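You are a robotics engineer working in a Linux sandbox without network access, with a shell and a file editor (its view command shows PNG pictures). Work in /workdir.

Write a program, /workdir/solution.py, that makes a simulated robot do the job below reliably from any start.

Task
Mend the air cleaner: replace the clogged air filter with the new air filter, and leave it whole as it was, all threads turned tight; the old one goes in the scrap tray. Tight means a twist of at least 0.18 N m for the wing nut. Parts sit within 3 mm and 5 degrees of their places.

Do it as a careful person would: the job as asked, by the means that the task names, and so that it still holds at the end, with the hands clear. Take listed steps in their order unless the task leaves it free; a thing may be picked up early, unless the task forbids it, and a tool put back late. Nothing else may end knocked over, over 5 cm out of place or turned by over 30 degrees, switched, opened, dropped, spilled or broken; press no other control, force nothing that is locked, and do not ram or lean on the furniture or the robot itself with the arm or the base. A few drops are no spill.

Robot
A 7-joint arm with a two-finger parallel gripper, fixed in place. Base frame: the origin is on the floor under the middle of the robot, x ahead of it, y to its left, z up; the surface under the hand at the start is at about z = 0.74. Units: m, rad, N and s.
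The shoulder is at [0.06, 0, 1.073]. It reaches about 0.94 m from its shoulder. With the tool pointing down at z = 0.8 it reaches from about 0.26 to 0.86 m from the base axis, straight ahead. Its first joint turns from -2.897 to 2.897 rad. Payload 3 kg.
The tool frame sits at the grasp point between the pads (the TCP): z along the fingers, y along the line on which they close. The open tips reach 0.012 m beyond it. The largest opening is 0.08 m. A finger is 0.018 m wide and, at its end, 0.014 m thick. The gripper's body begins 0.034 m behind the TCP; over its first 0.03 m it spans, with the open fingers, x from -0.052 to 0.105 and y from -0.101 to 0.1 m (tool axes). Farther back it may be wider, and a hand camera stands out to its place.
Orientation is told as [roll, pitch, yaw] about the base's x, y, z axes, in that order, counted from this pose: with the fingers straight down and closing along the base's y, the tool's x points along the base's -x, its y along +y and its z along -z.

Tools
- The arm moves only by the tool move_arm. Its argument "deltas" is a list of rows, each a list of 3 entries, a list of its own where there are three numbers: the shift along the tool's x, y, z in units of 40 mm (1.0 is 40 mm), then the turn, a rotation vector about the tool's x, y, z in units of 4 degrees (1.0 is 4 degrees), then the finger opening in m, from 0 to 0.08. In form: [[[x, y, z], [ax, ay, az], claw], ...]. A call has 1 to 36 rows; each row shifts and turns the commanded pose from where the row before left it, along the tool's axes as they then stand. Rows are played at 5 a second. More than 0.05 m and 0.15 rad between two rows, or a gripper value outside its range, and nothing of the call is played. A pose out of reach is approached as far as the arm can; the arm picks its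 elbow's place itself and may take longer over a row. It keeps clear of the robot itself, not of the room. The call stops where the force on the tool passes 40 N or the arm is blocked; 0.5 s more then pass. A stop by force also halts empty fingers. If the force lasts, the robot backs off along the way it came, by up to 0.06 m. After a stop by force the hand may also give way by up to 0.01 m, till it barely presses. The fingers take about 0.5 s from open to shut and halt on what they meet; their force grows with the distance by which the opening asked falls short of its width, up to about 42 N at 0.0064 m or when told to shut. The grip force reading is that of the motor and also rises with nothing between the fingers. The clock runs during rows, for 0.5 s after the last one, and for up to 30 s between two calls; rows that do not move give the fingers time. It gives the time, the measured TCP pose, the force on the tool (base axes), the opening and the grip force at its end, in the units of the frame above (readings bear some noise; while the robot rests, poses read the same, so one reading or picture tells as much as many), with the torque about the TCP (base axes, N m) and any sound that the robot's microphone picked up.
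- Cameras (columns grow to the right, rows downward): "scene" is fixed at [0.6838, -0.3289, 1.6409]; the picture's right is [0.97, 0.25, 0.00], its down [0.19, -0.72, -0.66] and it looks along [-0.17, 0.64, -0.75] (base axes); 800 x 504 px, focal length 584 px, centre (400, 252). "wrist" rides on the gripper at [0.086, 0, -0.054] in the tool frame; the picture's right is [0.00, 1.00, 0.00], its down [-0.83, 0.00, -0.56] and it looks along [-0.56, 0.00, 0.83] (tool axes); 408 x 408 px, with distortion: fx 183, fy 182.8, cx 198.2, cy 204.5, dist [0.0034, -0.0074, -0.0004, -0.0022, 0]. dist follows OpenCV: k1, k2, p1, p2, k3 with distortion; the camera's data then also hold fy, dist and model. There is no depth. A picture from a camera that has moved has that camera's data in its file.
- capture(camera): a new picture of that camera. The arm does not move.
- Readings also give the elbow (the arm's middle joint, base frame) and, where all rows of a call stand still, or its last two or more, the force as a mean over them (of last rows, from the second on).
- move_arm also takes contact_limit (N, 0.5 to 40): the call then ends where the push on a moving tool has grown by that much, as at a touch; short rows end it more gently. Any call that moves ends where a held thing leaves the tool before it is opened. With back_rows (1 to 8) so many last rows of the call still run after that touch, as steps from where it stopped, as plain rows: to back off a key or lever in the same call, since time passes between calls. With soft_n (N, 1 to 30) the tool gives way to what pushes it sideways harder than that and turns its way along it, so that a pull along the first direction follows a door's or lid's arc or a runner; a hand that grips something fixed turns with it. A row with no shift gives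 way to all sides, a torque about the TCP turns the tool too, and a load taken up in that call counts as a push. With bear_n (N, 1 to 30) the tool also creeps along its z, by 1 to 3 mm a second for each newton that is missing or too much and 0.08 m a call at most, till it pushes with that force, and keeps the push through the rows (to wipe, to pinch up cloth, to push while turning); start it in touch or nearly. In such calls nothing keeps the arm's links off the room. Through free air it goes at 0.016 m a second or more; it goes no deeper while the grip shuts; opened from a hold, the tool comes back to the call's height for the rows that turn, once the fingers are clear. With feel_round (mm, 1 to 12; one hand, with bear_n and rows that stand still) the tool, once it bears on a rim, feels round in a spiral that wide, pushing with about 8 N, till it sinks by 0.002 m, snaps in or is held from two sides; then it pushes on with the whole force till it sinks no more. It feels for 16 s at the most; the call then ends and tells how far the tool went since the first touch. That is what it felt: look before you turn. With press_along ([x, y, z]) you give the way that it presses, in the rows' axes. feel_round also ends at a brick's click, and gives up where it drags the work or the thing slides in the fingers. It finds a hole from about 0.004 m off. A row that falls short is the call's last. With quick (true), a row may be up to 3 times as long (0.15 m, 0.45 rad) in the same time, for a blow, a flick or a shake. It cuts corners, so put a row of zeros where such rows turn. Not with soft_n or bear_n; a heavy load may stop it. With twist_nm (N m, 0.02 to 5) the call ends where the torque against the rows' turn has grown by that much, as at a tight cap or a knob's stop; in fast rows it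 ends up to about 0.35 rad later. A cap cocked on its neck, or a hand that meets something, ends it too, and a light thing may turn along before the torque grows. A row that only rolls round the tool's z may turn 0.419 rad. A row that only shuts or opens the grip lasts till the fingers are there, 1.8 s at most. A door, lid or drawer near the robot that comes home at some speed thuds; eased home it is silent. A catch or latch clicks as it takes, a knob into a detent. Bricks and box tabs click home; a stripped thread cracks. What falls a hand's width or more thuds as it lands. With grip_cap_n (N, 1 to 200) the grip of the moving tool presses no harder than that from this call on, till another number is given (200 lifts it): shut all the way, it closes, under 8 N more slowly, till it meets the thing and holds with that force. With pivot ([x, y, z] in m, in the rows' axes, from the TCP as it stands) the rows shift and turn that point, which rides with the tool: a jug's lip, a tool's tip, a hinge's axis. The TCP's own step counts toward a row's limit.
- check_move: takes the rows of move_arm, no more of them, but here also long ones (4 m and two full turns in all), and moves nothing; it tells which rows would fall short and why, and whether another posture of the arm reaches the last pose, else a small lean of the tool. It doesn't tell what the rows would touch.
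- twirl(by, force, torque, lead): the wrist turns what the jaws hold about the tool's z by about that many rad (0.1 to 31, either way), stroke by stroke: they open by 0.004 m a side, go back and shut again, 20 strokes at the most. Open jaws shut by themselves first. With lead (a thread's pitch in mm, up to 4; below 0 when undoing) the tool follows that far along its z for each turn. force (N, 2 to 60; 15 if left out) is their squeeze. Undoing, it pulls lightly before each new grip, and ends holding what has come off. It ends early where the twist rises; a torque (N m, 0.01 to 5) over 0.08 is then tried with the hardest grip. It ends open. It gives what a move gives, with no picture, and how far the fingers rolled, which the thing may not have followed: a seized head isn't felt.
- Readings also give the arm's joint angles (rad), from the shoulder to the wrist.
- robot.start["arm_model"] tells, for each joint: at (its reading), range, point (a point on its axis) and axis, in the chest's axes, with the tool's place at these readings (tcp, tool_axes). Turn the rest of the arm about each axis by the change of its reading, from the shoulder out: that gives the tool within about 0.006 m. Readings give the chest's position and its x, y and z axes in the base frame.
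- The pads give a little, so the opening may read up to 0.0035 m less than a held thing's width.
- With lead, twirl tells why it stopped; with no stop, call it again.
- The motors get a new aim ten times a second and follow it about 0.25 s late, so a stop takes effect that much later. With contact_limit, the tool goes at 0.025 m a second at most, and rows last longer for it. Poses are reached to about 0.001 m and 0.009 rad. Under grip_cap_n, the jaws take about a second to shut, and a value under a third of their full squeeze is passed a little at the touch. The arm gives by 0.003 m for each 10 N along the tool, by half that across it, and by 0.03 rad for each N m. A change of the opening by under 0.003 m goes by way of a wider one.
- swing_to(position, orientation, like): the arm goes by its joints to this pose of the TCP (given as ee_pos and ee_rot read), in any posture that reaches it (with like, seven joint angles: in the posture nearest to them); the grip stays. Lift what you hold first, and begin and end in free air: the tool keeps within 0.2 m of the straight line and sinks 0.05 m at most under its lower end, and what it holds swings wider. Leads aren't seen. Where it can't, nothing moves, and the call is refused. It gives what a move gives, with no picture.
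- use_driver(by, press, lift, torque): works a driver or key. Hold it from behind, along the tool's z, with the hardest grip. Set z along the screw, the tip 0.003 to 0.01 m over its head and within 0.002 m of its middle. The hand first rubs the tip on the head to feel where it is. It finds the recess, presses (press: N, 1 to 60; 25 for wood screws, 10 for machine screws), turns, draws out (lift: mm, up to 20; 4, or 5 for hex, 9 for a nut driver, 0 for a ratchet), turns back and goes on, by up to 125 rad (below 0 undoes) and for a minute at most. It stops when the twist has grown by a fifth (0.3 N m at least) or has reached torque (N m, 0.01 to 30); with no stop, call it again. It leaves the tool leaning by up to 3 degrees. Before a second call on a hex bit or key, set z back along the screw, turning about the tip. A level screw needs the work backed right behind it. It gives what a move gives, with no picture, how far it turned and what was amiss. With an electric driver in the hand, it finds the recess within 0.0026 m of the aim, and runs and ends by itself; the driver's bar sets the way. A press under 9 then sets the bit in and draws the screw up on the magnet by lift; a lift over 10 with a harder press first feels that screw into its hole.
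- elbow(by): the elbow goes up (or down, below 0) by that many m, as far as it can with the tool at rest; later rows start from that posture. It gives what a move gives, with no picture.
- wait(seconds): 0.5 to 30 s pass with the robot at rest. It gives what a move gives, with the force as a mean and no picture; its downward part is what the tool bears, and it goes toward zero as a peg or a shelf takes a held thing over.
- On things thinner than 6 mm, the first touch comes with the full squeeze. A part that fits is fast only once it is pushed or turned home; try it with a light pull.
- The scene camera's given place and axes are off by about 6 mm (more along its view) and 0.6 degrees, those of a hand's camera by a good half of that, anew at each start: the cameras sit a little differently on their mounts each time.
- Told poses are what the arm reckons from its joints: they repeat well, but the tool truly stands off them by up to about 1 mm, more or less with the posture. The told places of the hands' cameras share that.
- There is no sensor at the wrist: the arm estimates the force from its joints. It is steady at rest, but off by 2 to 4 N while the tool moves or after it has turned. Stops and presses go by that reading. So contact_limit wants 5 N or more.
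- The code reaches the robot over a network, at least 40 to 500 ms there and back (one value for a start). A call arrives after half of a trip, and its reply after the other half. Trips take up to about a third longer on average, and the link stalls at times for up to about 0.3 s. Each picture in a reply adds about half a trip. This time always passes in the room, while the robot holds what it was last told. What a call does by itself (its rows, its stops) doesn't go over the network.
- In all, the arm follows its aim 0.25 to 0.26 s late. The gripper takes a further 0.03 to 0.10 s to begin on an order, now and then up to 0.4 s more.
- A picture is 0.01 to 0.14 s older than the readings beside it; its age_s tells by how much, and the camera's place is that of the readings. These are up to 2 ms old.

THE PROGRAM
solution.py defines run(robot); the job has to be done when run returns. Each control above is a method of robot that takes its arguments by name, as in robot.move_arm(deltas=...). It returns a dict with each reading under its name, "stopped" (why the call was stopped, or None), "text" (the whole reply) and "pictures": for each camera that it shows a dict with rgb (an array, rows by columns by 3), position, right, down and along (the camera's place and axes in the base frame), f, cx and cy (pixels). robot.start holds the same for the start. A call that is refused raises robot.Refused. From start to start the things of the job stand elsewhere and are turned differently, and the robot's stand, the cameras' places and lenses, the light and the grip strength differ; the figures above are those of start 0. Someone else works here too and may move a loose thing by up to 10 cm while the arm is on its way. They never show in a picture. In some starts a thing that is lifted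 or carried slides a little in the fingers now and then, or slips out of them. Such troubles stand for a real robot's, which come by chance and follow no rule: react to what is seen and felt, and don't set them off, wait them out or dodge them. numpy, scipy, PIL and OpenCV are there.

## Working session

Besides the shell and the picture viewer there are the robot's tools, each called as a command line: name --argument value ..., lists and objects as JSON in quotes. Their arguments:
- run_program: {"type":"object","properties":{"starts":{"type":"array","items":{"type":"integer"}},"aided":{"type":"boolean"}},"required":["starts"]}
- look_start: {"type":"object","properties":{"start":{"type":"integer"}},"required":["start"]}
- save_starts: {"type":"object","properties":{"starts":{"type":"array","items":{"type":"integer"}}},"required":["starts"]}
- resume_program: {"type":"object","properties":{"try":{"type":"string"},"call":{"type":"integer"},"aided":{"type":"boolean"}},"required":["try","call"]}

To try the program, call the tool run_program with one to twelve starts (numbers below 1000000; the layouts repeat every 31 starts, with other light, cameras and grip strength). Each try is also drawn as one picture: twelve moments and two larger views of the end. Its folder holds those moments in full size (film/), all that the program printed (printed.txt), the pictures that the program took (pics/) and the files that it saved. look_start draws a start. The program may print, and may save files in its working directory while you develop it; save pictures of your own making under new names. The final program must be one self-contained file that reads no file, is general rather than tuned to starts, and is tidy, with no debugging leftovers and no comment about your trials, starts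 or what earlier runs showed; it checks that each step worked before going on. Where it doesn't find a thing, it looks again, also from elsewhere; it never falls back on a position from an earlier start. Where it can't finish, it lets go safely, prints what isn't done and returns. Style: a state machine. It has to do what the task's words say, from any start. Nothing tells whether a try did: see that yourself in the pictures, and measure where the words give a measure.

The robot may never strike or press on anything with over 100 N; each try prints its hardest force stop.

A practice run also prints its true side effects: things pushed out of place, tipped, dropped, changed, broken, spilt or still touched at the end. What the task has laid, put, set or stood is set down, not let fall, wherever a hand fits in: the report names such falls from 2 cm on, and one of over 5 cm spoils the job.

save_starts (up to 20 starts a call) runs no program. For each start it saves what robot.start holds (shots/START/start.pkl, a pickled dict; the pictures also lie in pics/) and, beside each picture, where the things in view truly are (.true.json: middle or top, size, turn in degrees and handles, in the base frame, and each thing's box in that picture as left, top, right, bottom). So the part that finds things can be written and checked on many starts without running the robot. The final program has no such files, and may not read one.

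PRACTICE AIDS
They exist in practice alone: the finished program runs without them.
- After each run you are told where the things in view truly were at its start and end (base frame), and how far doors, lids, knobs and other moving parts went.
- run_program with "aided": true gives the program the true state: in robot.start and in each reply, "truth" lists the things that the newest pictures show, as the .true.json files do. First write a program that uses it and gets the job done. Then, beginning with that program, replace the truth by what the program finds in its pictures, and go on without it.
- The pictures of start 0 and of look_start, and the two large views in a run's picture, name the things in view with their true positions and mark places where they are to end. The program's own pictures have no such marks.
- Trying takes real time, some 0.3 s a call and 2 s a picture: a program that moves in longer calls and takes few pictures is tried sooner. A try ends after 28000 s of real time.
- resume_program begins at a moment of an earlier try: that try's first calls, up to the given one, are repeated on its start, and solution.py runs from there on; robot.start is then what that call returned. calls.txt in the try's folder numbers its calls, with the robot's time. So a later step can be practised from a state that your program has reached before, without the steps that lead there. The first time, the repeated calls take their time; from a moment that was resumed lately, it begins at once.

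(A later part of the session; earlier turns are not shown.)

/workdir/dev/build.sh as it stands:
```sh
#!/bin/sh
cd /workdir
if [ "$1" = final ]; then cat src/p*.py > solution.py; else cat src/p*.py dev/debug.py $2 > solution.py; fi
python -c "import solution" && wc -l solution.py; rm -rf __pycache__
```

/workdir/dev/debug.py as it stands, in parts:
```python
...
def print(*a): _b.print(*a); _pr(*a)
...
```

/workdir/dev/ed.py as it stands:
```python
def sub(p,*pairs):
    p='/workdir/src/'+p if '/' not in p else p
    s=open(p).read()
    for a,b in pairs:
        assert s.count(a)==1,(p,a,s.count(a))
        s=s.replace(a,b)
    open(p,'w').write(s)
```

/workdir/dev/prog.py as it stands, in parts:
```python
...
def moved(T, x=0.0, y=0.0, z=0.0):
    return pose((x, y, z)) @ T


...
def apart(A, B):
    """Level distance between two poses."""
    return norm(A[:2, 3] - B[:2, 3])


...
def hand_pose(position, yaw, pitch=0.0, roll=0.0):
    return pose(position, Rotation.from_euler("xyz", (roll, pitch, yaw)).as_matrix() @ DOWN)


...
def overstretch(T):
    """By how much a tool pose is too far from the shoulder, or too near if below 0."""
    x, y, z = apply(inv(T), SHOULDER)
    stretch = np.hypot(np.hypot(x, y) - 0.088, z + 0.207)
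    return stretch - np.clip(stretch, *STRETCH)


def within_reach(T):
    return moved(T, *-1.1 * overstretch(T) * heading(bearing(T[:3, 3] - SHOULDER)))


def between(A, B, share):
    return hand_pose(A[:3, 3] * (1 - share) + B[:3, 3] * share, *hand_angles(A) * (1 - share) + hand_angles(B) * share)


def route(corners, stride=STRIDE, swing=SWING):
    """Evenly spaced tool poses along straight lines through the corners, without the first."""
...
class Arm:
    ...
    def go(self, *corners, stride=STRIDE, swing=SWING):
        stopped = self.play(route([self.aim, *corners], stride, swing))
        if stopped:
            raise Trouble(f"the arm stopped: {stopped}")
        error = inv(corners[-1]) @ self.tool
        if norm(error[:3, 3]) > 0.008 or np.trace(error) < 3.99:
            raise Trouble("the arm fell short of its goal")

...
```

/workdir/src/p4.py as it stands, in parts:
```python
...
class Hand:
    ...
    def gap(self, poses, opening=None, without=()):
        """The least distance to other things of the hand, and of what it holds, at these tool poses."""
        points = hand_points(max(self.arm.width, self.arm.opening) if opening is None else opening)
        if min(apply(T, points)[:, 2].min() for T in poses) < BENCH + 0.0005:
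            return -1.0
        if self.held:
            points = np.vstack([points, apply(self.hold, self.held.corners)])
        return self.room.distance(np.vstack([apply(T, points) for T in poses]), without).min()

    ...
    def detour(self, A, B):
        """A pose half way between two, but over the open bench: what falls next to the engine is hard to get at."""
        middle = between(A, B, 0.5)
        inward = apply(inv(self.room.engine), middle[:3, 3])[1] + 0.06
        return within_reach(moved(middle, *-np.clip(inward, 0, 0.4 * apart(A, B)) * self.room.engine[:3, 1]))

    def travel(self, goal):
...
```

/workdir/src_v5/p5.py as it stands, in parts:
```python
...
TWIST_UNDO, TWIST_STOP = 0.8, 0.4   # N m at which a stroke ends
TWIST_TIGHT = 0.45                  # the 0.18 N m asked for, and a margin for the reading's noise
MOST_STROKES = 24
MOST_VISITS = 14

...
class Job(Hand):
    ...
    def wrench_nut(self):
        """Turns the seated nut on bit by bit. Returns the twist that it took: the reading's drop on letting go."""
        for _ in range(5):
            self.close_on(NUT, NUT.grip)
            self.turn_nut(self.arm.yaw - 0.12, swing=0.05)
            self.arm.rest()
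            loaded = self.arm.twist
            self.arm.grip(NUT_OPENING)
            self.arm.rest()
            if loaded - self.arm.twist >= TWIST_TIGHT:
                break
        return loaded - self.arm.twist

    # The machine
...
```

resume_program --try "012_start10" --call 247 --aided true

```text
start 10: the program ran to its end; ended at 574 s after 124 calls; force stops 4, the hardest at 51 N; side effects: none; picture: runs/067_start10/film.png
truly, at the start (base frame, m): new air filter middle [0.581, -0.171, 0.766], turned 140.0 degrees; air cleaner cover middle [0.578, -0.237, 0.853], turned -90.0 degrees; wing nut middle [0.578, -0.237, 0.902], turned -90.0 degrees; scrap top [0.603, -0.497, 0.744], turned -90.0 degrees
truly, at the end (base frame, m): air cleaner cover middle [0.577, -0.237, 0.853], turned -90.0 degrees; wing nut middle [0.578, -0.237, 0.902], turned -45.0 degrees; clogged air filter middle [0.608, -0.496, 0.77], turned -90.0 degrees; scrap top [0.603, -0.497, 0.744], turned -90.0 degrees; scrap tray middle [0.603, -0.497, 0.756], turned -90.0 degrees; air cleaner leaflet middle [0.816, 0.084, 0.873], turned -104.0 degrees
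The wing nut holds a twist of 0.68 N m.
yaw [31.0]
0 19 twist 0.12 w 0.0132 [(31.0, 0.902)] []
1 8 twist 0.06 w 0.0141 [(31.0, 0.902)] []
2 -3 twist 0.75 w 0.0145 [(29.0, 0.902)] []
3 -14 twist 0.64 w 0.015 [(18.0, 0.902)] []
4 -26 twist 0.86 w 0.0158 [(9.0, 0.902)] []
5 -37 twist 0.86 w 0.0174 [(1.0, 0.902)] []
6 -48 twist 0.86 w 0.0191 [(-7.0, 0.902)] []
7 -59 twist 0.99 w 0.0207 [(-16.0, 0.902)] []
8 -70 twist 1.40 w 0.0218 [(-26.0, 0.902)] []
9 -81 twist 1.38 w 0.0231 [(-35.0, 0.902)] []
10 -93 twist 1.58 w 0.0244 [(-44.0, 0.902)] []
11 -105 twist 0.64 w 0.0255 [(-45.0, 0.902)] []
12 -117 twist 0.18 w 0.0244 [(-45.0, 0.902)] []
13 -128 twist 0.15 w 0.0244 [(-45.0, 0.902)] []
14 -135 twist 0.12 w 0.0068 [(-45.0, 0.902)] []
15 -147 twist 0.14 w 0.0 [(-45.0, 0.902)] []
```

```bash
cd /workdir/dev && python - <<'E'
from ed import sub
sub('p5.py',("TWIST_TIGHT = 0.45                  #","TWIST_TIGHT = 0.5                   #"))
E
cd .. && dev/build.sh dev
```

```text
1532 solution.py
```

run_program --starts '[125,126,127,128,129,130,131,132,133,134,135,136]' --aided true

```text
start 125: the program ran to its end; ended at 530 s after 294 calls; force stops 0; side effects: none; picture: runs/068_start125/film.png
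truly, at the start (base frame, m): new air filter middle [0.077, 0.49, 0.766], turned 172.0 degrees; air cleaner cover middle [0.237, 0.578, 0.853], turned 0.0 degrees; wing nut middle [0.237, 0.578, 0.902], turned 0.0 degrees; scrap top [0.497, 0.603, 0.744], turned 0.0 degrees
truly, at the end (base frame, m): air cleaner cover middle [0.237, 0.578, 0.853], turned -9.0 degrees; wing nut middle [0.237, 0.578, 0.902], turned 124.0 degrees; clogged air filter middle [0.498, 0.606, 0.77], turned 0.0 degrees; scrap top [0.497, 0.603, 0.744], turned 0.0 degrees; scrap tray middle [0.497, 0.603, 0.756], turned 0.0 degrees
While trying to take off the wing nut: the wing nut has slipped out.
The wing nut holds a twist of 0.52 N m.
The air cleaner is mended.

start 126: the program ran to its end; ended at 528 s after 286 calls; force stops 0; side effects: none; picture: runs/068_start126/film.png
truly, at the start (base frame, m): new air filter middle [0.474, 0.477, 0.766], turned 9.0 degrees; air cleaner cover middle [0.541, 0.276, 0.853], turned -45.0 degrees; wing nut middle [0.541, 0.276, 0.902], turned -45.0 degrees; scrap top [0.584, 0.198, 0.744], turned -145.0 degrees; scrap tray middle [0.584, 0.198, 0.756], turned -145.0 degrees
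truly, at the end (base frame, m): air cleaner cover middle [0.542, 0.276, 0.853], turned -45.0 degrees; wing nut middle [0.541, 0.276, 0.902], turned 97.0 degrees; clogged air filter middle [0.596, 0.187, 0.77], turned -15.0 degrees; scrap top [0.584, 0.198, 0.744], turned -144.0 degrees; scrap tray middle [0.584, 0.198, 0.756], turned -144.0 degrees
The wing nut holds a twist of 0.50 N m.
The air cleaner is mended.

start 127: the program ran to its end; ended at 557 s after 282 calls; force stops 0; side effects: none; picture: runs/068_start127/film.png
truly, at the start (base frame, m): new air filter middle [0.249, 0.578, 0.766], turned -164.0 degrees; air cleaner cover middle [0.137, 0.578, 0.853], turned 0.0 degrees; wing nut middle [0.137, 0.578, 0.902], turned 0.0 degrees; scrap top [0.397, 0.603, 0.744], turned 0.0 degrees
truly, at the end (base frame, m): air cleaner cover middle [0.136, 0.578, 0.853], turned -4.0 degrees; wing nut middle [0.137, 0.578, 0.902], turned 126.0 degrees; clogged air filter middle [0.395, 0.606, 0.77], turned -8.0 degrees; scrap top [0.397, 0.603, 0.744], turned 0.0 degrees; scrap tray middle [0.397, 0.603, 0.756], turned 0.0 degrees
The wing nut holds a twist of 0.60 N m.
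The air cleaner is mended.

start 128: the program ran to its end; ended at 819 s after 368 calls; force stops 0; side effects: none; picture: runs/068_start128/film.png
truly, at the start (base frame, m): new air filter middle [0.431, 0.242, 0.766], turned -98.0 degrees; air cleaner cover middle [0.612, 0.206, 0.853], turned -45.0 degrees; wing nut middle [0.612, 0.206, 0.902], turned -45.0 degrees; scrap top [0.585, 0.147, 0.744], turned 138.0 degrees
truly, at the end (base frame, m): air cleaner cover middle [0.611, 0.205, 0.853], turned 25.0 degrees; wing nut middle [0.612, 0.206, 0.902], turned 72.0 degrees; clogged air filter middle [0.59, 0.127, 0.77], turned -45.0 degrees; scrap top [0.585, 0.147, 0.744], turned 138.0 degrees; scrap tray middle [0.585, 0.147, 0.756], turned 138.0 degrees
While trying to fit the cover: the arm stopped: stopped in row 18: the held thing left the tool; the commanded pose is now the measured one.
While trying to fit the cover: the fingers have not closed on the cover.
While trying to fit the cover: the arm fell short of its goal.
While trying to fit the cover: the arm fell short of its goal.
While trying to fit the cover: the arm fell short of its goal.
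While trying to fit the cover: the hand has met something.
While trying to fit the cover: the arm stopped: stopped in row 7: the held thing left the tool; the commanded pose is now the measured one.
While trying to fit the cover: the arm stopped: stopped in row 15: the held thing left the tool; the commanded pose is now the measured one.
The wing nut holds a twist of 0.52 N m.
The air cleaner is mended.

start 129: the program ran to its end; ended at 487 s after 303 calls; force stops 0; side effects: none; picture: runs/068_start129/film.png
truly, at the start (base frame, m): new air filter middle [0.07, 0.77, 0.766], turned -99.0 degrees; air cleaner cover middle [0.287, 0.678, 0.853], turned 0.0 degrees; wing nut middle [0.287, 0.678, 0.902], turned 0.0 degrees; scrap top [0.261, 0.59, 0.744], turned -130.0 degrees
truly, at the end (base frame, m): air cleaner cover middle [0.287, 0.678, 0.853], turned 0.0 degrees; wing nut middle [0.287, 0.678, 0.902], turned 112.0 degrees; clogged air filter middle [0.255, 0.593, 0.77], turned 0.0 degrees; scrap top [0.261, 0.59, 0.744], turned -130.0 degrees; scrap tray middle [0.261, 0.59, 0.756], turned -130.0 degrees
The wing nut holds a twist of 0.70 N m.
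The air cleaner is mended.

start 130: the program ran to its end; ended at 494 s after 287 calls; force stops 0; side effects: none; picture: runs/068_start130/film.png
truly, at the start (base frame, m): new air filter middle [0.404, 0.499, 0.766], turned -166.0 degrees; air cleaner cover middle [0.541, 0.347, 0.853], turned -45.0 degrees; wing nut middle [0.541, 0.347, 0.902], turned -45.0 degrees; scrap top [0.742, 0.181, 0.744], turned -45.0 degrees
truly, at the end (base frame, m): air cleaner cover middle [0.541, 0.348, 0.853], turned -45.0 degrees; wing nut middle [0.541, 0.347, 0.902], turned 73.0 degrees; clogged air filter middle [0.743, 0.185, 0.77], turned -45.0 degrees; scrap top [0.742, 0.181, 0.744], turned -45.0 degrees; scrap tray middle [0.742, 0.181, 0.756], turned -45.0 degrees
The wing nut holds a twist of 0.57 N m.
The air cleaner is mended.

start 131: the program ran to its end; ended at 585 s after 350 calls; force stops 0; side effects: none; picture: runs/068_start131/film.png
truly, at the start (base frame, m): new air filter middle [0.289, 0.531, 0.766], turned 15.0 degrees; air cleaner cover middle [0.506, 0.312, 0.853], turned -45.0 degrees; wing nut middle [0.506, 0.312, 0.902], turned -45.0 degrees; scrap top [0.707, 0.146, 0.744], turned -45.0 degrees
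truly, at the end (base frame, m): air cleaner cover middle [0.506, 0.312, 0.853], turned -45.0 degrees; wing nut middle [0.506, 0.312, 0.902], turned 74.0 degrees; clogged air filter middle [0.71, 0.146, 0.77], turned -45.0 degrees; scrap top [0.707, 0.146, 0.744], turned -45.0 degrees; scrap tray middle [0.707, 0.146, 0.756], turned -45.0 degrees
While trying to fit the cover: the cover is no longer where it was.
While trying to start the wing nut on its thread: the arm stopped: stopped in row 20: the held thing left the tool; the commanded pose is now the measured one.
While trying to tighten the wing nut: the wing nut has only taken 0.26 N m.
The wing nut holds a twist of 0.68 N m.
The air cleaner is mended.

start 132: the program ran to its end; ended at 509 s after 289 calls; force stops 0; side effects: none; picture: runs/068_start132/film.png
truly, at the start (base frame, m): new air filter middle [0.064, 0.589, 0.766], turned -87.0 degrees; air cleaner cover middle [0.187, 0.578, 0.853], turned 0.0 degrees; wing nut middle [0.187, 0.578, 0.902], turned 0.0 degrees; scrap top [0.447, 0.603, 0.744], turned 0.0 degrees; scrap tray middle [0.447, 0.603, 0.756], turned 0.0 degrees
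truly, at the end (base frame, m): air cleaner cover middle [0.186, 0.578, 0.853], turned 0.0 degrees; wing nut middle [0.187, 0.578, 0.902], turned 117.0 degrees; clogged air filter middle [0.448, 0.607, 0.77], turned 0.0 degrees; scrap top [0.447, 0.603, 0.744], turned 0.0 degrees; scrap tray middle [0.447, 0.603, 0.756], turned 0.0 degrees
The wing nut holds a twist of 0.65 N m.
The air cleaner is mended.

start 133: the program ran to its end; ended at 566 s after 320 calls; force stops 0; side effects: none; picture: runs/068_start133/film.png
truly, at the start (base frame, m): new air filter middle [0.07, 0.519, 0.766], turned 88.0 degrees; air cleaner cover middle [0.187, 0.528, 0.853], turned 0.0 degrees; wing nut middle [0.187, 0.528, 0.902], turned 0.0 degrees; scrap top [0.447, 0.553, 0.744], turned 0.0 degrees
truly, at the end (base frame, m): air cleaner cover middle [0.186, 0.528, 0.853], turned -39.0 degrees; wing nut middle [0.187, 0.528, 0.902], turned 115.0 degrees; clogged air filter middle [0.447, 0.555, 0.77], turned 0.0 degrees; scrap top [0.447, 0.553, 0.744], turned 0.0 degrees; scrap tray middle [0.447, 0.553, 0.756], turned 0.0 degrees
While trying to fit the cover: the arm stopped: stopped in row 12: the held thing left the tool; the commanded pose is now the measured one.
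While trying to fit the cover: the arm stopped: stopped in row 27: the held thing left the tool; the commanded pose is now the measured one.
The wing nut holds a twist of 0.71 N m.
The air cleaner is mended.

start 134: the program ran to its end; ended at 457 s after 279 calls; force stops 0; side effects: none; picture: runs/068_start134/film.png
truly, at the start (base frame, m): new air filter middle [0.581, -0.171, 0.766], turned 140.0 degrees; air cleaner cover middle [0.578, -0.237, 0.853], turned -90.0 degrees; wing nut middle [0.578, -0.237, 0.902], turned -90.0 degrees; scrap top [0.603, -0.497, 0.744], turned -90.0 degrees
truly, at the end (base frame, m): air cleaner cover middle [0.577, -0.237, 0.853], turned -90.0 degrees; wing nut middle [0.578, -0.237, 0.902], turned 35.0 degrees; clogged air filter middle [0.606, -0.498, 0.77], turned -90.0 degrees; scrap top [0.603, -0.497, 0.744], turned -90.0 degrees; scrap tray middle [0.603, -0.497, 0.756], turned -90.0 degrees
The wing nut holds a twist of 0.52 N m.
The air cleaner is mended.

start 135: the program ran to its end; ended at 548 s after 297 calls; force stops 0; side effects: none; picture: runs/068_start135/film.png
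truly, at the start (base frame, m): new air filter middle [0.45, 0.513, 0.766], turned 38.0 degrees; air cleaner cover middle [0.612, 0.276, 0.853], turned -45.0 degrees; wing nut middle [0.612, 0.276, 0.902], turned -45.0 degrees; scrap top [0.813, 0.11, 0.744], turned -45.0 degrees
truly, at the end (base frame, m): air cleaner cover middle [0.612, 0.277, 0.853], turned -45.0 degrees; wing nut middle [0.612, 0.276, 0.902], turned 74.0 degrees; clogged air filter middle [0.814, 0.111, 0.77], turned -45.0 degrees; scrap top [0.813, 0.11, 0.744], turned -45.0 degrees; scrap tray middle [0.813, 0.11, 0.756], turned -45.0 degrees
The wing nut holds a twist of 0.52 N m.
The air cleaner is mended.

start 136: the program ran to its end; ended at 498 s after 287 calls; force stops 0; side effects: none; picture: runs/068_start136/film.png
truly, at the start (base frame, m): new air filter middle [0.123, 0.507, 0.766], turned 41.0 degrees; air cleaner cover middle [0.137, 0.628, 0.853], turned 0.0 degrees; wing nut middle [0.137, 0.628, 0.902], turned 0.0 degrees; scrap top [0.397, 0.653, 0.744], turned 0.0 degrees
truly, at the end (base frame, m): air cleaner cover middle [0.137, 0.629, 0.853], turned 0.0 degrees; wing nut middle [0.137, 0.628, 0.902], turned 102.0 degrees; clogged air filter middle [0.397, 0.656, 0.77], turned 0.0 degrees; scrap top [0.397, 0.653, 0.744], turned 0.0 degrees; scrap tray middle [0.397, 0.653, 0.756], turned 0.0 degrees
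The wing nut holds a twist of 0.71 N m.
The air cleaner is mended.
```

```bash
cd /workdir/dev && awk '/start_nut\(\)/{f=1} f{print} /holds a twist/{exit}' ../runs/068_start126/trace.txt | tail -12 | cut -c1-160; echo; awk '/start_nut\(\) -> State.TIG/{f=1} f{print} /only taken/{exit}' ../runs/068_start131/trace.txt | tail -31 | cut -c1-150 | grep -v "seconds"; echo; awk '/left the tool/{f=1} f{print} /State.START_NUT/{exit}' ../runs/068_start128/trace.txt | grep "While\|examine\|choose\|lift\|follow\|short\|stopped" | cut -c1-210
```

```text
   #268 t501 r3  [0.541, 0.2773, 0.9063] [0.004, -0.002, 1.295] F [-4.1, 1.4, 1.4] Mz 0.21 w 0.0141 q7 -0.684
   #269 t502 r0 {'seconds': 0.5} [0.541, 0.2773, 0.9063] [0.003, 0.0, 1.293] F [-5.0, 0.4, 2.8] Mz 0.23 w 0.0141 q7 -0.681
   #270 t504 r1  [0.5421, 0.2769, 0.9068] [0.002, 0.0, 1.288] F [0.5, -0.5, -0.4] Mz 0.09 w 0.0501 q7 -0.675
   #271 t505 r0 {'seconds': 0.5} [0.5421, 0.2769, 0.9068] [0.002, 0.0, 1.288] F [0.4, -0.7, -0.4] Mz 0.14 w 0.0501 q7 -0.675
   #272 t506 r1 {'grip_cap_n': 60} [0.5409, 0.2771, 0.9066] [0.002, 0.0, 1.288] F [-2.7, -0.7, -0.2] Mz 0.13 w 0.0141 q7 -0.675
   #273 t508 r3  [0.5408, 0.2769, 0.9066] [0.0, 0.0, 1.185] F [-4.7, -0.3, 1.0] Mz 0.48 w 0.0142 q7 -0.576
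   #274 t509 r0 {'seconds': 0.5} [0.5408, 0.2768, 0.9066] [0.0, 0.0, 1.178] F [-4.7, 0.0, 1.2] Mz 0.42 w 0.0143 q7 -0.567
   #275 t511 r1  [0.5409, 0.2769, 0.9067] [0.0, 0.002, 1.181] F [0.2, -1.1, 1.6] Mz -0.04 w 0.0502 q7 -0.569
   #276 t512 r0 {'seconds': 0.5} [0.5408, 0.2768, 0.9066] [0.0, 0.002, 1.181] F [0.1, -1.0, 1.9] Mz -0.08 w 0.0502 q7 -0.569
   #277 t513 r1  [0.5408, 0.2768, 0.9066] [0.0, 0.002, 1.181] F [-0.1, -1.1, 1.6] Mz -0.05 w 0.0502 q7 -0.569
   #278 t514 r2  [0.5423, 0.2762, 0.9471] [0.0, 0.0, 1.171] F [-0.5, -1.0, 0.4] Mz 0.02 w 0.0502 q7 -0.59
The wing nut holds a twist of 0.50 N m.

   #288 t503 r8  [0.5059, 0.3109, 0.9065] [-0.002, 0.005, 2.372] F [-3.3, 1.4, -1.4] Mz -0.43 w 0.0506 q7 -1.761
   #289 t504 r1 {'grip_cap_n': 60} [0.5063, 0.3112, 0.9066] [-0.002, 0.005, 2.365] F [-1.7, 2.6, -1.3] Mz -0.47 w 0.0125 q7 -1.756
   #290 t505 r8 {'twist_nm': 0.4} [0.5058, 0.3108, 0.9065] [0.0, 0.005, 1.775] F [0.4, 1.0, 0.0] Mz 0.33 w 0.0131 q7 -1.176 stopped in row 3: the torq
   #291 t506 r1 {'grip_cap_n': 60} [0.5059, 0.3108, 0.9065] [0.0, 0.005, 1.773] F [0.4, -0.1, 0.4] Mz 0.31 w 0.0128 q7 -1.176
   #292 t508 r3  [0.5057, 0.3111, 0.9066] [0.002, -0.001, 1.649] F [-1.7, -3.9, 1.0] Mz 0.44 w 0.0134 q7 -1.065
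   #294 t510 r1  [0.5057, 0.3111, 0.9065] [0.0, -0.003, 1.648] F [0.4, -1.2, 0.4] Mz 0.27 w 0.0496 q7 -1.063
   #296 t513 r1 {'grip_cap_n': 60} [0.5057, 0.3111, 0.9066] [0.0, -0.003, 1.649] F [0.2, -1.2, 0.5] Mz 0.4 w 0.0134 q7 -1.063
   #297 t514 r3  [0.5059, 0.3119, 0.9068] [0.002, 0.0, 1.534] F [-2.8, -2.3, 0.9] Mz 0.41 w 0.0138 q7 -0.948
   #299 t517 r1  [0.5059, 0.3119, 0.9068] [0.0, 0.0, 1.529] F [0.0, -0.8, 0.6] Mz 0.22 w 0.0499 q7 -0.942
   #301 t519 r1 {'grip_cap_n': 60} [0.5058, 0.3119, 0.9068] [0.0, 0.0, 1.531] F [-0.5, -1.2, 1.5] Mz 0.28 w 0.0138 q7 -0.942
   #302 t520 r3  [0.5059, 0.3124, 0.9068] [0.0, 0.002, 1.415] F [-2.6, -0.9, 1.0] Mz 0.23 w 0.0141 q7 -0.829
   #304 t523 r1  [0.507, 0.312, 0.9069] [0.002, 0.002, 1.405] F [0.0, 0.1, 0.5] Mz 0.16 w 0.0502 q7 -0.822
   #306 t526 r1 {'grip_cap_n': 60} [0.5058, 0.3121, 0.9067] [0.002, 0.004, 1.407] F [-3.4, -1.2, 1.7] Mz 0.17 w 0.0141 q7 -0.82
   #307 t527 r3  [0.5058, 0.3121, 0.9067] [0.0, 0.003, 1.302] F [-2.7, -1.1, 1.9] Mz 0.4 w 0.0144 q7 -0.717
   #309 t530 r1  [0.5058, 0.3121, 0.9067] [0.0, 0.003, 1.3] F [-0.1, 0.0, 1.5] Mz 0.13 w 0.0502 q7 -0.714
   #311 t532 r1 {'grip_cap_n': 60} [0.5058, 0.3121, 0.9067] [0.0, 0.003, 1.302] F [0.5, -0.2, 2.0] Mz 0.24 w 0.0144 q7 -0.716
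   #312 t533 r3  [0.5058, 0.312, 0.9067] [0.0, -0.002, 1.178] F [-2.3, 0.8, 1.0] Mz 0.7 w 0.0144 q7 -0.6
   #314 t535 r1  [0.5069, 0.3113, 0.9065] [0.0, -0.002, 1.164] F [0.2, -0.4, 1.3] Mz 0.15 w 0.0506 q7 -0.59
   #316 t537 r1  [0.5068, 0.3113, 0.9066] [0.0, -0.002, 1.164] F [0.2, -0.5, 1.4] Mz 0.17 w 0.0506 q7 -0.59
   #317 t538 r2  [0.5065, 0.3107, 0.9461] [-0.002, -0.003, 1.166] F [0.6, -1.0, -1.4] Mz 0.23 w 0.0506 q7 -0.578
While trying to tighten the wing nut: the wing nut has only taken 0.26 N m.

   #168 t346 r28  [0.689, 0.0655, 0.995] [-0.004, -0.003, 0.782] F [-0.4, 0.5, 0.0] Mz 0.06 w 0.0 q7 -0.567 heard: thud stopped in row 18: the held thing left the tool; the commanded pose is now the measured on
While trying to fit the cover: the arm stopped: stopped in row 18: the held thing left the tool; the commanded pose is now the measured one.
 examine(cover, [ 0.9241 -0.0666  0.778 ]) -> <[ 0.9369 -0.0838  0.8063] yaw 168.7 tilt 129.8>  [2.1s]
 choose(<generator object Hand.grasps at 0x7fd4dd928f60>, (cover)) -> (<[ 0.8921 -0.0421  0.7638] yaw -43.7 tilt 138.3>, Grip(width=0.0455, height=0.074, squeeze=30, spins=(np.float64(0.0), n)  [0.7s]
 follow <[ 0.9369 -0.0838  0.8063] yaw 168.7 tilt 129.8> (<[ 0.9372 -0.0837  0.8063] yaw 169.1 tilt 129.8>, 0.9795)
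   #184 t384 r1 {'grip_cap_n': 30} [0.8928, -0.0416, 0.7631] [-0.115, 0.723, 2.381] F [-1.7, -1.8, -0.4] Mz 0.08 w 0.0 q7 -1.513 stopped in row 1: the held thing left the tool; the commanded pose is now the mea
While trying to fit the cover: the fingers have not closed on the cover.
   #188 t393 r25  [0.8579, -0.032, 1.0991] [-0.068, 0.408, 1.687] F [-1.8, -2.5, -0.9] Mz -0.03 w 0.0161 q7 -1.672 out of reach, approached as far as the arm can: row 10 (row 10: the arm is stretched; short by 
While trying to fit the cover: the arm fell short of its goal.
   #192 t398 r17  [0.8447, -0.0293, 1.1005] [-0.064, 0.352, 1.555] F [-0.8, 0.3, -1.7] Mz -0.1 w 0.0318 q7 -1.569 out of reach, approached as far as the arm can: row 3 (row 3: the arm is stretched; short by 0.0
While trying to fit the cover: the arm fell short of its goal.
While trying to fit the cover: the arm fell short of its goal.
 examine(cover, [ 0.9154 -0.0633  0.7816]) -> <[ 0.9721 -0.0907  0.8052] yaw -78.0 tilt 129.6>  [1.8s]
   #205 check_move would fall short: row 1 (row 1: the arm is stretched; short by 0.011 m and 0.122 rad; another posture of the arm reaches the last pose)
 choose([102]) -> (<[ 0.9353 -0.0921  0.8113] yaw -176.7 tilt 139.9>, Grip(width=0.08, height=0, squeeze=15, spins=(np.float64(0.0), np.floa)  [0.0s]
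   #210 t470 r36 {'contact_limit': 5.5} [0.8633, -0.0807, 0.8129] [-0.003, -0.705, 0.061] F [-1.3, -0.4, 4.9] Mz 0.05 w 0.0637 q7 -0.885 stopped in row 20: the force on the tool changed by as much as was asked;
   #211 t475 r36 {'contact_limit': 5.5} [0.7959, -0.0706, 0.8133] [-0.005, -0.696, 0.063] F [-1.8, 1.3, 3.0] Mz -0.13 w 0.0633 q7 -1.028 stopped in row 19: the force on the tool changed by as much as was asked;
While trying to fit the cover: the hand has met something.
 examine(cover, [ 0.9424 -0.0907  0.7807]) -> <[ 0.8425 -0.068   0.778 ] yaw -87.5 tilt 90.0>  [1.9s]
 examine(cover, [ 0.804  -0.0697  0.778 ]) -> <[ 0.8337 -0.0676  0.8063] yaw -174.3 tilt 130.5>  [1.4s]
 choose(<generator object Hand.grasps at 0x7fd4dd928f60>, (cover)) -> (<[ 0.8265 -0.0681  0.8095] yaw -175.6 tilt 143.8>, Grip(width=0.074, height=0.004, squeeze=30, spins=(np.float64(0.0), np)  [0.9s]
 follow <[ 0.8337 -0.0676  0.8063] yaw -174.3 tilt 130.5> (<[ 0.8345 -0.0674  0.8063] yaw -174.2 tilt 130.5>, 0.8894)
 lift(cover, 0.0200) -> None <[-0.0048  0.      0.0064] yaw 0.0 tilt 85.8> [0.0s]
 choose(<generator object Hand.placings at 0x7fd4dd925440>) -> (<[0.3957 0.3567 0.7847] yaw -135.2 tilt 175.8>, Grip(width=0.074, height=0.004, squeeze=30, spins=(np.float64(0.0), np)  [0.4s]
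   #232 t529 r36  [0.8273, -0.0679, 0.9014] [0.002, -0.63, 0.077] F [0.4, -1.6, 0.1] Mz -0.04 w 0.0 q7 -0.791 stopped in row 7: the held thing left the tool; the commanded pose is now the measured one
While trying to fit the cover: the arm stopped: stopped in row 7: the held thing left the tool; the commanded pose is now the measured one.
 examine(cover, [ 0.8428 -0.0646  0.778 ]) -> <[ 0.8807 -0.0608  0.778 ] yaw -84.5 tilt 90.0>  [0.2s]
 choose(<generator object Hand.grasps at 0x7fd4dd928f60>, (cover)) -> (<[ 0.807  -0.0679  0.778 ] yaw -174.5 tilt 144.3>, Grip(width=0.0455, height=0.074, squeeze=30, spins=(np.float64(0.0), n)  [0.4s]
 follow <[ 0.8807 -0.0608  0.778 ] yaw -84.5 tilt 90.0> (<[ 0.8821 -0.0607  0.778 ] yaw -84.3 tilt 90.0>, 1.0000)
 lift(cover, 0.0200) -> None <[-0.06    0.      0.0438] yaw 180.0 tilt 125.8> [0.0s]
 choose(<generator object Hand.placings at 0x7fd4dd927740>) -> (<[0.3717 0.333  0.8143] yaw -135.2 tilt 125.8>, Grip(width=0.0455, height=0.074, squeeze=30, spins=(np.float64(0.0), n)  [0.2s]
   #251 t578 r15  [0.3724, 0.3327, 0.8401] [-0.009, 0.944, 0.77] F [0.3, 0.5, -0.5] Mz 0.02 w 0.0 q7 0.033 stopped in row 15: the held thing left the tool; the commanded pose is now the measured one
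While trying to fit the cover: the arm stopped: stopped in row 15: the held thing left the tool; the commanded pose is now the measured one.
 examine(cover, [0.3709 0.3334 0.7785]) -> <[0.3707 0.3322 0.74  ] yaw -0.7 tilt 0.0>  [0.1s]
 choose(<generator object Hand.grasps at 0x7fd4dd928f60>, (cover)) -> (<[0.3707 0.3322 0.814 ] yaw -135.2 tilt 180.0>, Grip(width=0.0455, height=0.074, squeeze=30, spins=(np.float64(0.0), n)  [0.1s]
 follow <[0.3707 0.3322 0.74  ] yaw -0.7 tilt 0.0> (<[0.3707 0.3319 0.74  ] yaw -5.9 tilt 0.0>, 0.9607)
 lift(cover, 0.0200) -> None <[0.0003 0.     0.0741] yaw 180.0 tilt 179.9> [0.0s]
   #268 t620 r35 {'contact_limit': 5.5} [0.6117, 0.2049, 0.8891] [-0.002, 0.002, 0.78] F [-0.8, -0.2, 0.8] Mz -0.09 w 0.0427 q7 -0.473 stopped in row 35: the force on the tool changed by as much as was asked; t
 examine(cover, [0.6117 0.2048 0.8531]) -> <[0.6113 0.2045 0.815 ] yaw 0.0 tilt 0.0>  [0.1s]
```

```bash
cd /workdir/dev && python - <<'E'
from ed import sub
sub('p5.py',("TWIST_TIGHT = 0.5                   #","TWIST_TIGHT = 0.47                  #"),
("MOST_VISITS = 14","MOST_VISITS = 20"),
('''        """Turns the seated nut on bit by bit. Returns the twist that it took: the reading's drop on letting go."""
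        for _ in range(5):
''','''        """Turns the seated nut on bit by bit. Returns its twist: the reading's mean drop at the last two releases."""
        drops = [0.0]
        for _ in range(8):
'''),
('''            if loaded - self.arm.twist >= TWIST_TIGHT:
                break
        return loaded - self.arm.twist
''','''            drops = [drops[-1], loaded - self.arm.twist]
            if np.mean(drops) >= TWIST_TIGHT:
                break
        return np.mean(drops)
'''))
sub('p4.py',('''        return within_reach(moved(middle, *-np.clip(inward, 0, 0.4 * apart(A, B)) * self.room.engine[:3, 1]))
''','''        return moved(middle, *-np.clip(inward, 0, 0.4 * apart(A, B)) * self.room.engine[:3, 1])
'''),('''            if self.held:
                leg.insert(1, self.detour(*leg))
''','''            leg.insert(1, within_reach(self.detour(*leg) if self.held else between(*leg, 0.5)))
'''))
E
grep "#18[5-8] " ../runs/068_start128/trace.txt | cut -c1-110; cat > t54.py <<'E'
from load import *
A=hand_pose((0.8928,-0.0416,1.1),2.381,0.723,-0.115); A=within_reach(A)
B=within_reach(hand_pose((0.9154+.04,-0.0633+.04,1.1),0.78))
print([round(1000*overstretch(T)) for T in route([A,B])])
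print([round(1000*overstretch(T)) for T in route([A,within_reach(between(A,B,.5)),B])])
print(overstretch(hand_pose((0.8579,-0.032,1.0991),1.687,0.408,-0.068)),overstretch(hand_pose((0.8447,-0.0293,1.1005),1.555,0.352,-0.064)))
E
python t54.py
```

```text
   #185 t385 r1  [0.8928, -0.0416, 0.7631] [-0.115, 0.723, 2.381] F [-1.2, -1.6, -0.4] Mz 0.05 w 0.0161 q7 -1.
   #186 t389 r17  [0.8921, -0.0419, 1.1006] [-0.115, 0.721, 2.381] F [-1.2, -1.5, 1.6] Mz 0.0 w 0.0161 q7 -1.9
   #188 t393 r25  [0.8579, -0.032, 1.0991] [-0.068, 0.408, 1.687] F [-1.8, -2.5, -0.9] Mz -0.03 w 0.0161 q7 -1
[0, 0, 0, 0, 0, 0, 3, 9, 14, 19, 21, 22, 22, 19, 15, 10, 2, 0]
[0, 0, 0, 0, 0, 0, 0, 0, 0, 5, 9, 12, 13, 13, 10, 6, 1, 0]
0.006573361319420545 0.007198803492834305
```

```bash
cd /workdir/dev && python - <<'E'
from ed import sub
sub('p4.py',('''            leg.insert(1, within_reach(self.detour(*leg) if self.held else between(*leg, 0.5)))
''','''            if self.held:
                leg.insert(1, self.detour(*leg))
            leg[1:] = map(within_reach, route(leg, 0.1, 0.4))
'''))
E
cat >> t54.py <<'E'
leg=[A,B]; leg[1:]=map(within_reach, route(leg, 0.1, 0.4))
print([round(1000*overstretch(T)) for T in route(leg)])
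E
python t54.py; cd .. && dev/build.sh dev && grep -n "def travel" -A 14 solution.py
```

```text
[0, 0, 0, 0, 0, 0, 3, 9, 14, 19, 21, 22, 22, 19, 15, 10, 2, 0]
[0, 0, 0, 0, 0, 0, 0, 0, 0, 5, 9, 12, 13, 13, 10, 6, 1, 0]
0.006573361319420545 0.007198803492834305
[0, 0, 0, 0, 0, 0, 0, 0, 0, 0, 0, 0, 0, 0, 0, 0, 1, 0, 0, 0, 0]
1535 solution.py
928:    def travel(self, goal):
929-        """Goes to a pose: up, across at the lowest height that is clear, and down."""
930-        start = self.arm.aim
931-        for z in span(min(max(start[2, 3], goal[2, 3]), OVERVIEW), OVERVIEW, 0.02):
932-            leg = [T if T[2, 3] >= z else within_reach(moved(T, z=z - T[2, 3])) for T in (start, goal)]
933-            if self.held:
934-                leg.insert(1, self.detour(*leg))
935-            leg[1:] = map(within_reach, route(leg, 0.1, 0.4))
936-            if self.gap(route(leg, 0.02)) > AMPLE_GAP:
937-                break
938-        self.arm.go(*leg, goal, stride=CARRY_STRIDE if self.held else STRIDE)
939-        self.check_grip()
940-
941-    def reach(self, goal):
942-        """Goes the last bit to a pose, ready to stop at a touch."""
```

run_program --starts '[137,138,139,140,141,142,143,144,145,146,147,148]' --aided true

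```text
start 137: the program ran to its end; ended at 461 s after 274 calls; force stops 0; side effects: none; picture: runs/069_start137/film.png
truly, at the start (base frame, m): new air filter middle [0.149, 0.533, 0.766], turned -33.0 degrees; air cleaner cover middle [0.287, 0.528, 0.853], turned 0.0 degrees; wing nut middle [0.287, 0.528, 0.902], turned 0.0 degrees; scrap top [0.547, 0.553, 0.744], turned 0.0 degrees
truly, at the end (base frame, m): air cleaner cover middle [0.286, 0.528, 0.853], turned 0.0 degrees; wing nut middle [0.287, 0.528, 0.902], turned 126.0 degrees; clogged air filter middle [0.546, 0.554, 0.77], turned 0.0 degrees; scrap top [0.547, 0.553, 0.744], turned 0.0 degrees; scrap tray middle [0.547, 0.553, 0.756], turned 0.0 degrees
The wing nut holds a twist of 0.48 N m.
The air cleaner is mended.

start 138: the program ran to its end; ended at 557 s after 298 calls; force stops 0; side effects: none; picture: runs/069_start138/film.png
truly, at the start (base frame, m): new air filter middle [0.046, 0.572, 0.766], turned -39.0 degrees; air cleaner cover middle [0.187, 0.578, 0.853], turned 0.0 degrees; wing nut middle [0.187, 0.578, 0.902], turned 0.0 degrees; scrap top [0.447, 0.603, 0.744], turned 0.0 degrees
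truly, at the end (base frame, m): air cleaner cover middle [0.187, 0.577, 0.853], turned 1.0 degrees; wing nut middle [0.187, 0.578, 0.902], turned 115.0 degrees; clogged air filter middle [0.447, 0.606, 0.77], turned 0.0 degrees; scrap top [0.447, 0.603, 0.744], turned 0.0 degrees; scrap tray middle [0.447, 0.603, 0.756], turned 0.0 degrees
The wing nut holds a twist of 0.54 N m.
The air cleaner is mended.

start 139: the program ran to its end; ended at 506 s after 294 calls; force stops 0; side effects: none; picture: runs/069_start139/film.png
truly, at the start (base frame, m): new air filter middle [0.421, 0.471, 0.766], turned 168.0 degrees; air cleaner cover middle [0.541, 0.347, 0.853], turned -45.0 degrees; wing nut middle [0.541, 0.347, 0.902], turned -45.0 degrees; scrap top [0.742, 0.181, 0.744], turned -45.0 degrees
truly, at the end (base frame, m): air cleaner cover middle [0.54, 0.348, 0.853], turned -51.0 degrees; wing nut middle [0.541, 0.347, 0.902], turned 78.0 degrees; clogged air filter middle [0.745, 0.184, 0.77], turned -45.0 degrees; scrap top [0.742, 0.181, 0.744], turned -45.0 degrees; scrap tray middle [0.742, 0.181, 0.756], turned -45.0 degrees
While trying to start the wing nut on its thread: the arm stopped: stopped in row 8: the held thing left the tool; the commanded pose is now the measured one.
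The wing nut holds a twist of 0.57 N m.
The air cleaner is mended.

start 140: the program ran to its end; ended at 530 s after 305 calls; force stops 0; side effects: none; picture: runs/069_start140/film.png
truly, at the start (base frame, m): new air filter middle [0.154, 0.348, 0.766], turned 90.0 degrees; air cleaner cover middle [0.187, 0.528, 0.853], turned 0.0 degrees; wing nut middle [0.187, 0.528, 0.902], turned 0.0 degrees; scrap top [0.447, 0.553, 0.744], turned 0.0 degrees; scrap tray middle [0.447, 0.553, 0.756], turned 0.0 degrees
truly, at the end (base frame, m): air cleaner cover middle [0.187, 0.529, 0.853], turned 0.0 degrees; wing nut middle [0.187, 0.528, 0.902], turned 122.0 degrees; clogged air filter middle [0.446, 0.556, 0.77], turned 0.0 degrees; scrap top [0.447, 0.553, 0.744], turned 0.0 degrees; scrap tray middle [0.447, 0.553, 0.756], turned 0.0 degrees
The wing nut holds a twist of 0.55 N m.
The air cleaner is mended.

start 141: the program ran to its end; ended at 469 s after 294 calls; force stops 0; side effects: none; picture: runs/069_start141/film.png
truly, at the start (base frame, m): new air filter middle [0.494, 0.596, 0.766], turned -63.0 degrees; air cleaner cover middle [0.612, 0.347, 0.853], turned -45.0 degrees; wing nut middle [0.612, 0.347, 0.902], turned -45.0 degrees; scrap top [0.813, 0.181, 0.744], turned -45.0 degrees
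truly, at the end (base frame, m): air cleaner cover middle [0.612, 0.348, 0.853], turned -45.0 degrees; wing nut middle [0.612, 0.347, 0.902], turned 72.0 degrees; clogged air filter middle [0.814, 0.181, 0.77], turned -45.0 degrees; scrap top [0.813, 0.181, 0.744], turned -45.0 degrees; scrap tray middle [0.813, 0.181, 0.756], turned -45.0 degrees
The wing nut holds a twist of 0.60 N m.
The air cleaner is mended.

start 142: the program ran to its end; ended at 443 s after 269 calls; force stops 0; side effects: none; picture: runs/069_start142/film.png
truly, at the start (base frame, m): new air filter middle [0.044, 0.505, 0.766], turned -85.0 degrees; air cleaner cover middle [0.187, 0.528, 0.853], turned 0.0 degrees; wing nut middle [0.187, 0.528, 0.902], turned 0.0 degrees; scrap top [0.447, 0.553, 0.744], turned 0.0 degrees
truly, at the end (base frame, m): air cleaner cover middle [0.187, 0.528, 0.853], turned 1.0 degrees; wing nut middle [0.187, 0.528, 0.902], turned 128.0 degrees; clogged air filter middle [0.454, 0.556, 0.77], turned 0.0 degrees; scrap top [0.447, 0.553, 0.744], turned 0.0 degrees; scrap tray middle [0.447, 0.553, 0.756], turned 0.0 degrees
The wing nut holds a twist of 0.47 N m.
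The air cleaner is mended.

start 143: the program ran to its end; ended at 518 s after 307 calls; force stops 0; side effects: none; picture: runs/069_start143/film.png
truly, at the start (base frame, m): new air filter middle [0.034, 0.534, 0.766], turned 57.0 degrees; air cleaner cover middle [0.137, 0.578, 0.853], turned 0.0 degrees; wing nut middle [0.137, 0.578, 0.902], turned 0.0 degrees; scrap top [0.397, 0.603, 0.744], turned 0.0 degrees
truly, at the end (base frame, m): air cleaner cover middle [0.137, 0.578, 0.853], turned 0.0 degrees; wing nut middle [0.137, 0.578, 0.902], turned 126.0 degrees; clogged air filter middle [0.398, 0.608, 0.77], turned 0.0 degrees; scrap top [0.397, 0.603, 0.744], turned 0.0 degrees; scrap tray middle [0.397, 0.603, 0.756], turned 0.0 degrees
While trying to fit the cover: the arm stopped: stopped in row 8: the held thing left the tool; the commanded pose is now the measured one.
The wing nut holds a twist of 0.47 N m.
The air cleaner is mended.

start 144: the program ran to its end; ended at 528 s after 288 calls; force stops 0; side effects: none; picture: runs/069_start144/film.png
truly, at the start (base frame, m): new air filter middle [0.108, 0.648, 0.766], turned -53.0 degrees; air cleaner cover middle [0.237, 0.678, 0.853], turned 0.0 degrees; wing nut middle [0.237, 0.678, 0.902], turned 0.0 degrees; scrap top [0.274, 0.586, 0.744], turned -22.0 degrees
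truly, at the end (base frame, m): air cleaner cover middle [0.237, 0.678, 0.853], turned 1.0 degrees; wing nut middle [0.237, 0.678, 0.902], turned 112.0 degrees; clogged air filter middle [0.272, 0.587, 0.77], turned -4.0 degrees; scrap top [0.274, 0.586, 0.744], turned -22.0 degrees; scrap tray middle [0.274, 0.586, 0.756], turned -22.0 degrees
While trying to fit the cover: the cover is no longer where it was.
The wing nut holds a twist of 0.56 N m.
The air cleaner is mended.

start 145: the program ran to its end; ended at 588 s after 305 calls; force stops 0; side effects: none; picture: runs/069_start145/film.png
truly, at the start (base frame, m): new air filter middle [0.37, 0.321, 0.766], turned 72.0 degrees; air cleaner cover middle [0.612, 0.206, 0.853], turned -45.0 degrees; wing nut middle [0.612, 0.206, 0.902], turned -45.0 degrees; scrap top [0.545, 0.186, 0.744], turned 90.0 degrees
truly, at the end (base frame, m): air cleaner cover middle [0.612, 0.206, 0.853], turned -41.0 degrees; wing nut middle [0.612, 0.206, 0.902], turned 68.0 degrees; clogged air filter middle [0.533, 0.17, 0.77], turned -45.0 degrees; scrap top [0.545, 0.186, 0.744], turned 90.0 degrees; scrap tray middle [0.545, 0.186, 0.756], turned 90.0 degrees
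The wing nut holds a twist of 0.59 N m.
The air cleaner is mended.

start 146: the program ran to its end; ended at 537 s after 300 calls; force stops 0; side effects: none; picture: runs/069_start146/film.png
truly, at the start (base frame, m): new air filter middle [0.112, 0.63, 0.766], turned 158.0 degrees; air cleaner cover middle [0.237, 0.628, 0.853], turned 0.0 degrees; wing nut middle [0.237, 0.628, 0.902], turned 0.0 degrees; scrap top [0.497, 0.653, 0.744], turned 0.0 degrees
truly, at the end (base frame, m): air cleaner cover middle [0.237, 0.629, 0.853], turned 0.0 degrees; wing nut middle [0.237, 0.628, 0.902], turned 115.0 degrees; clogged air filter middle [0.497, 0.653, 0.77], turned 0.0 degrees; scrap top [0.497, 0.653, 0.744], turned 0.0 degrees; scrap tray middle [0.497, 0.653, 0.756], turned 0.0 degrees
The wing nut holds a twist of 0.60 N m.
The air cleaner is mended.

start 147: the program ran to its end; ended at 468 s after 298 calls; force stops 0; side effects: none; picture: runs/069_start147/film.png
truly, at the start (base frame, m): new air filter middle [0.354, -0.455, 0.766], turned 141.0 degrees; air cleaner cover middle [0.312, -0.506, 0.853], turned -135.0 degrees; wing nut middle [0.312, -0.506, 0.902], turned -135.0 degrees; scrap top [0.235, -0.567, 0.744], turned 61.0 degrees; scrap tray middle [0.235, -0.567, 0.756], turned 61.0 degrees
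truly, at the end (base frame, m): air cleaner cover middle [0.312, -0.506, 0.853], turned -135.0 degrees; wing nut middle [0.312, -0.506, 0.902], turned -15.0 degrees; clogged air filter middle [0.224, -0.562, 0.77], turned -105.0 degrees; scrap top [0.235, -0.567, 0.744], turned 61.0 degrees; scrap tray middle [0.235, -0.567, 0.756], turned 61.0 degrees
While trying to fit the new filter: the new filter is no longer where it was.
The wing nut holds a twist of 0.54 N m.
The air cleaner is mended.

start 148: the program ran to its end; ended at 511 s after 312 calls; force stops 0; side effects: none; picture: runs/069_start148/film.png
truly, at the start (base frame, m): new air filter middle [0.292, 0.483, 0.766], turned -102.0 degrees; air cleaner cover middle [0.237, 0.628, 0.853], turned 0.0 degrees; wing nut middle [0.237, 0.628, 0.902], turned 0.0 degrees; scrap top [0.497, 0.653, 0.744], turned 0.0 degrees
truly, at the end (base frame, m): air cleaner cover middle [0.238, 0.628, 0.853], turned -2.0 degrees; wing nut middle [0.237, 0.628, 0.902], turned 122.0 degrees; clogged air filter middle [0.498, 0.654, 0.77], turned 0.0 degrees; scrap top [0.497, 0.653, 0.744], turned 0.0 degrees; scrap tray middle [0.497, 0.653, 0.756], turned 0.0 degrees
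While trying to fit the cover: the arm stopped: stopped in row 8: the held thing left the tool; the commanded pose is now the measured one.
The wing nut holds a twist of 0.48 N m.
The air cleaner is mended.
```

```bash
cd /workdir && cp -r src src_v6 && dev/build.sh final && cp solution.py dev/final_v3.py && awk 'length>120{print FNR": "length}' solution.py; grep -n -i "truth\|open(\|pickle\|trial\|debug\|imwrite\|runs/\|earlier" solution.py; grep -n "print(" solution.py
```

```text
1466 solution.py
1323:        print(f"The wing nut holds a twist of {twist:.2f} N m.")
1458:                print(f"While trying to {state.value}: {trouble}.")
1462:        print("Not done: " + "; ".join(left) + "." if left else "The air cleaner is mended.")
```

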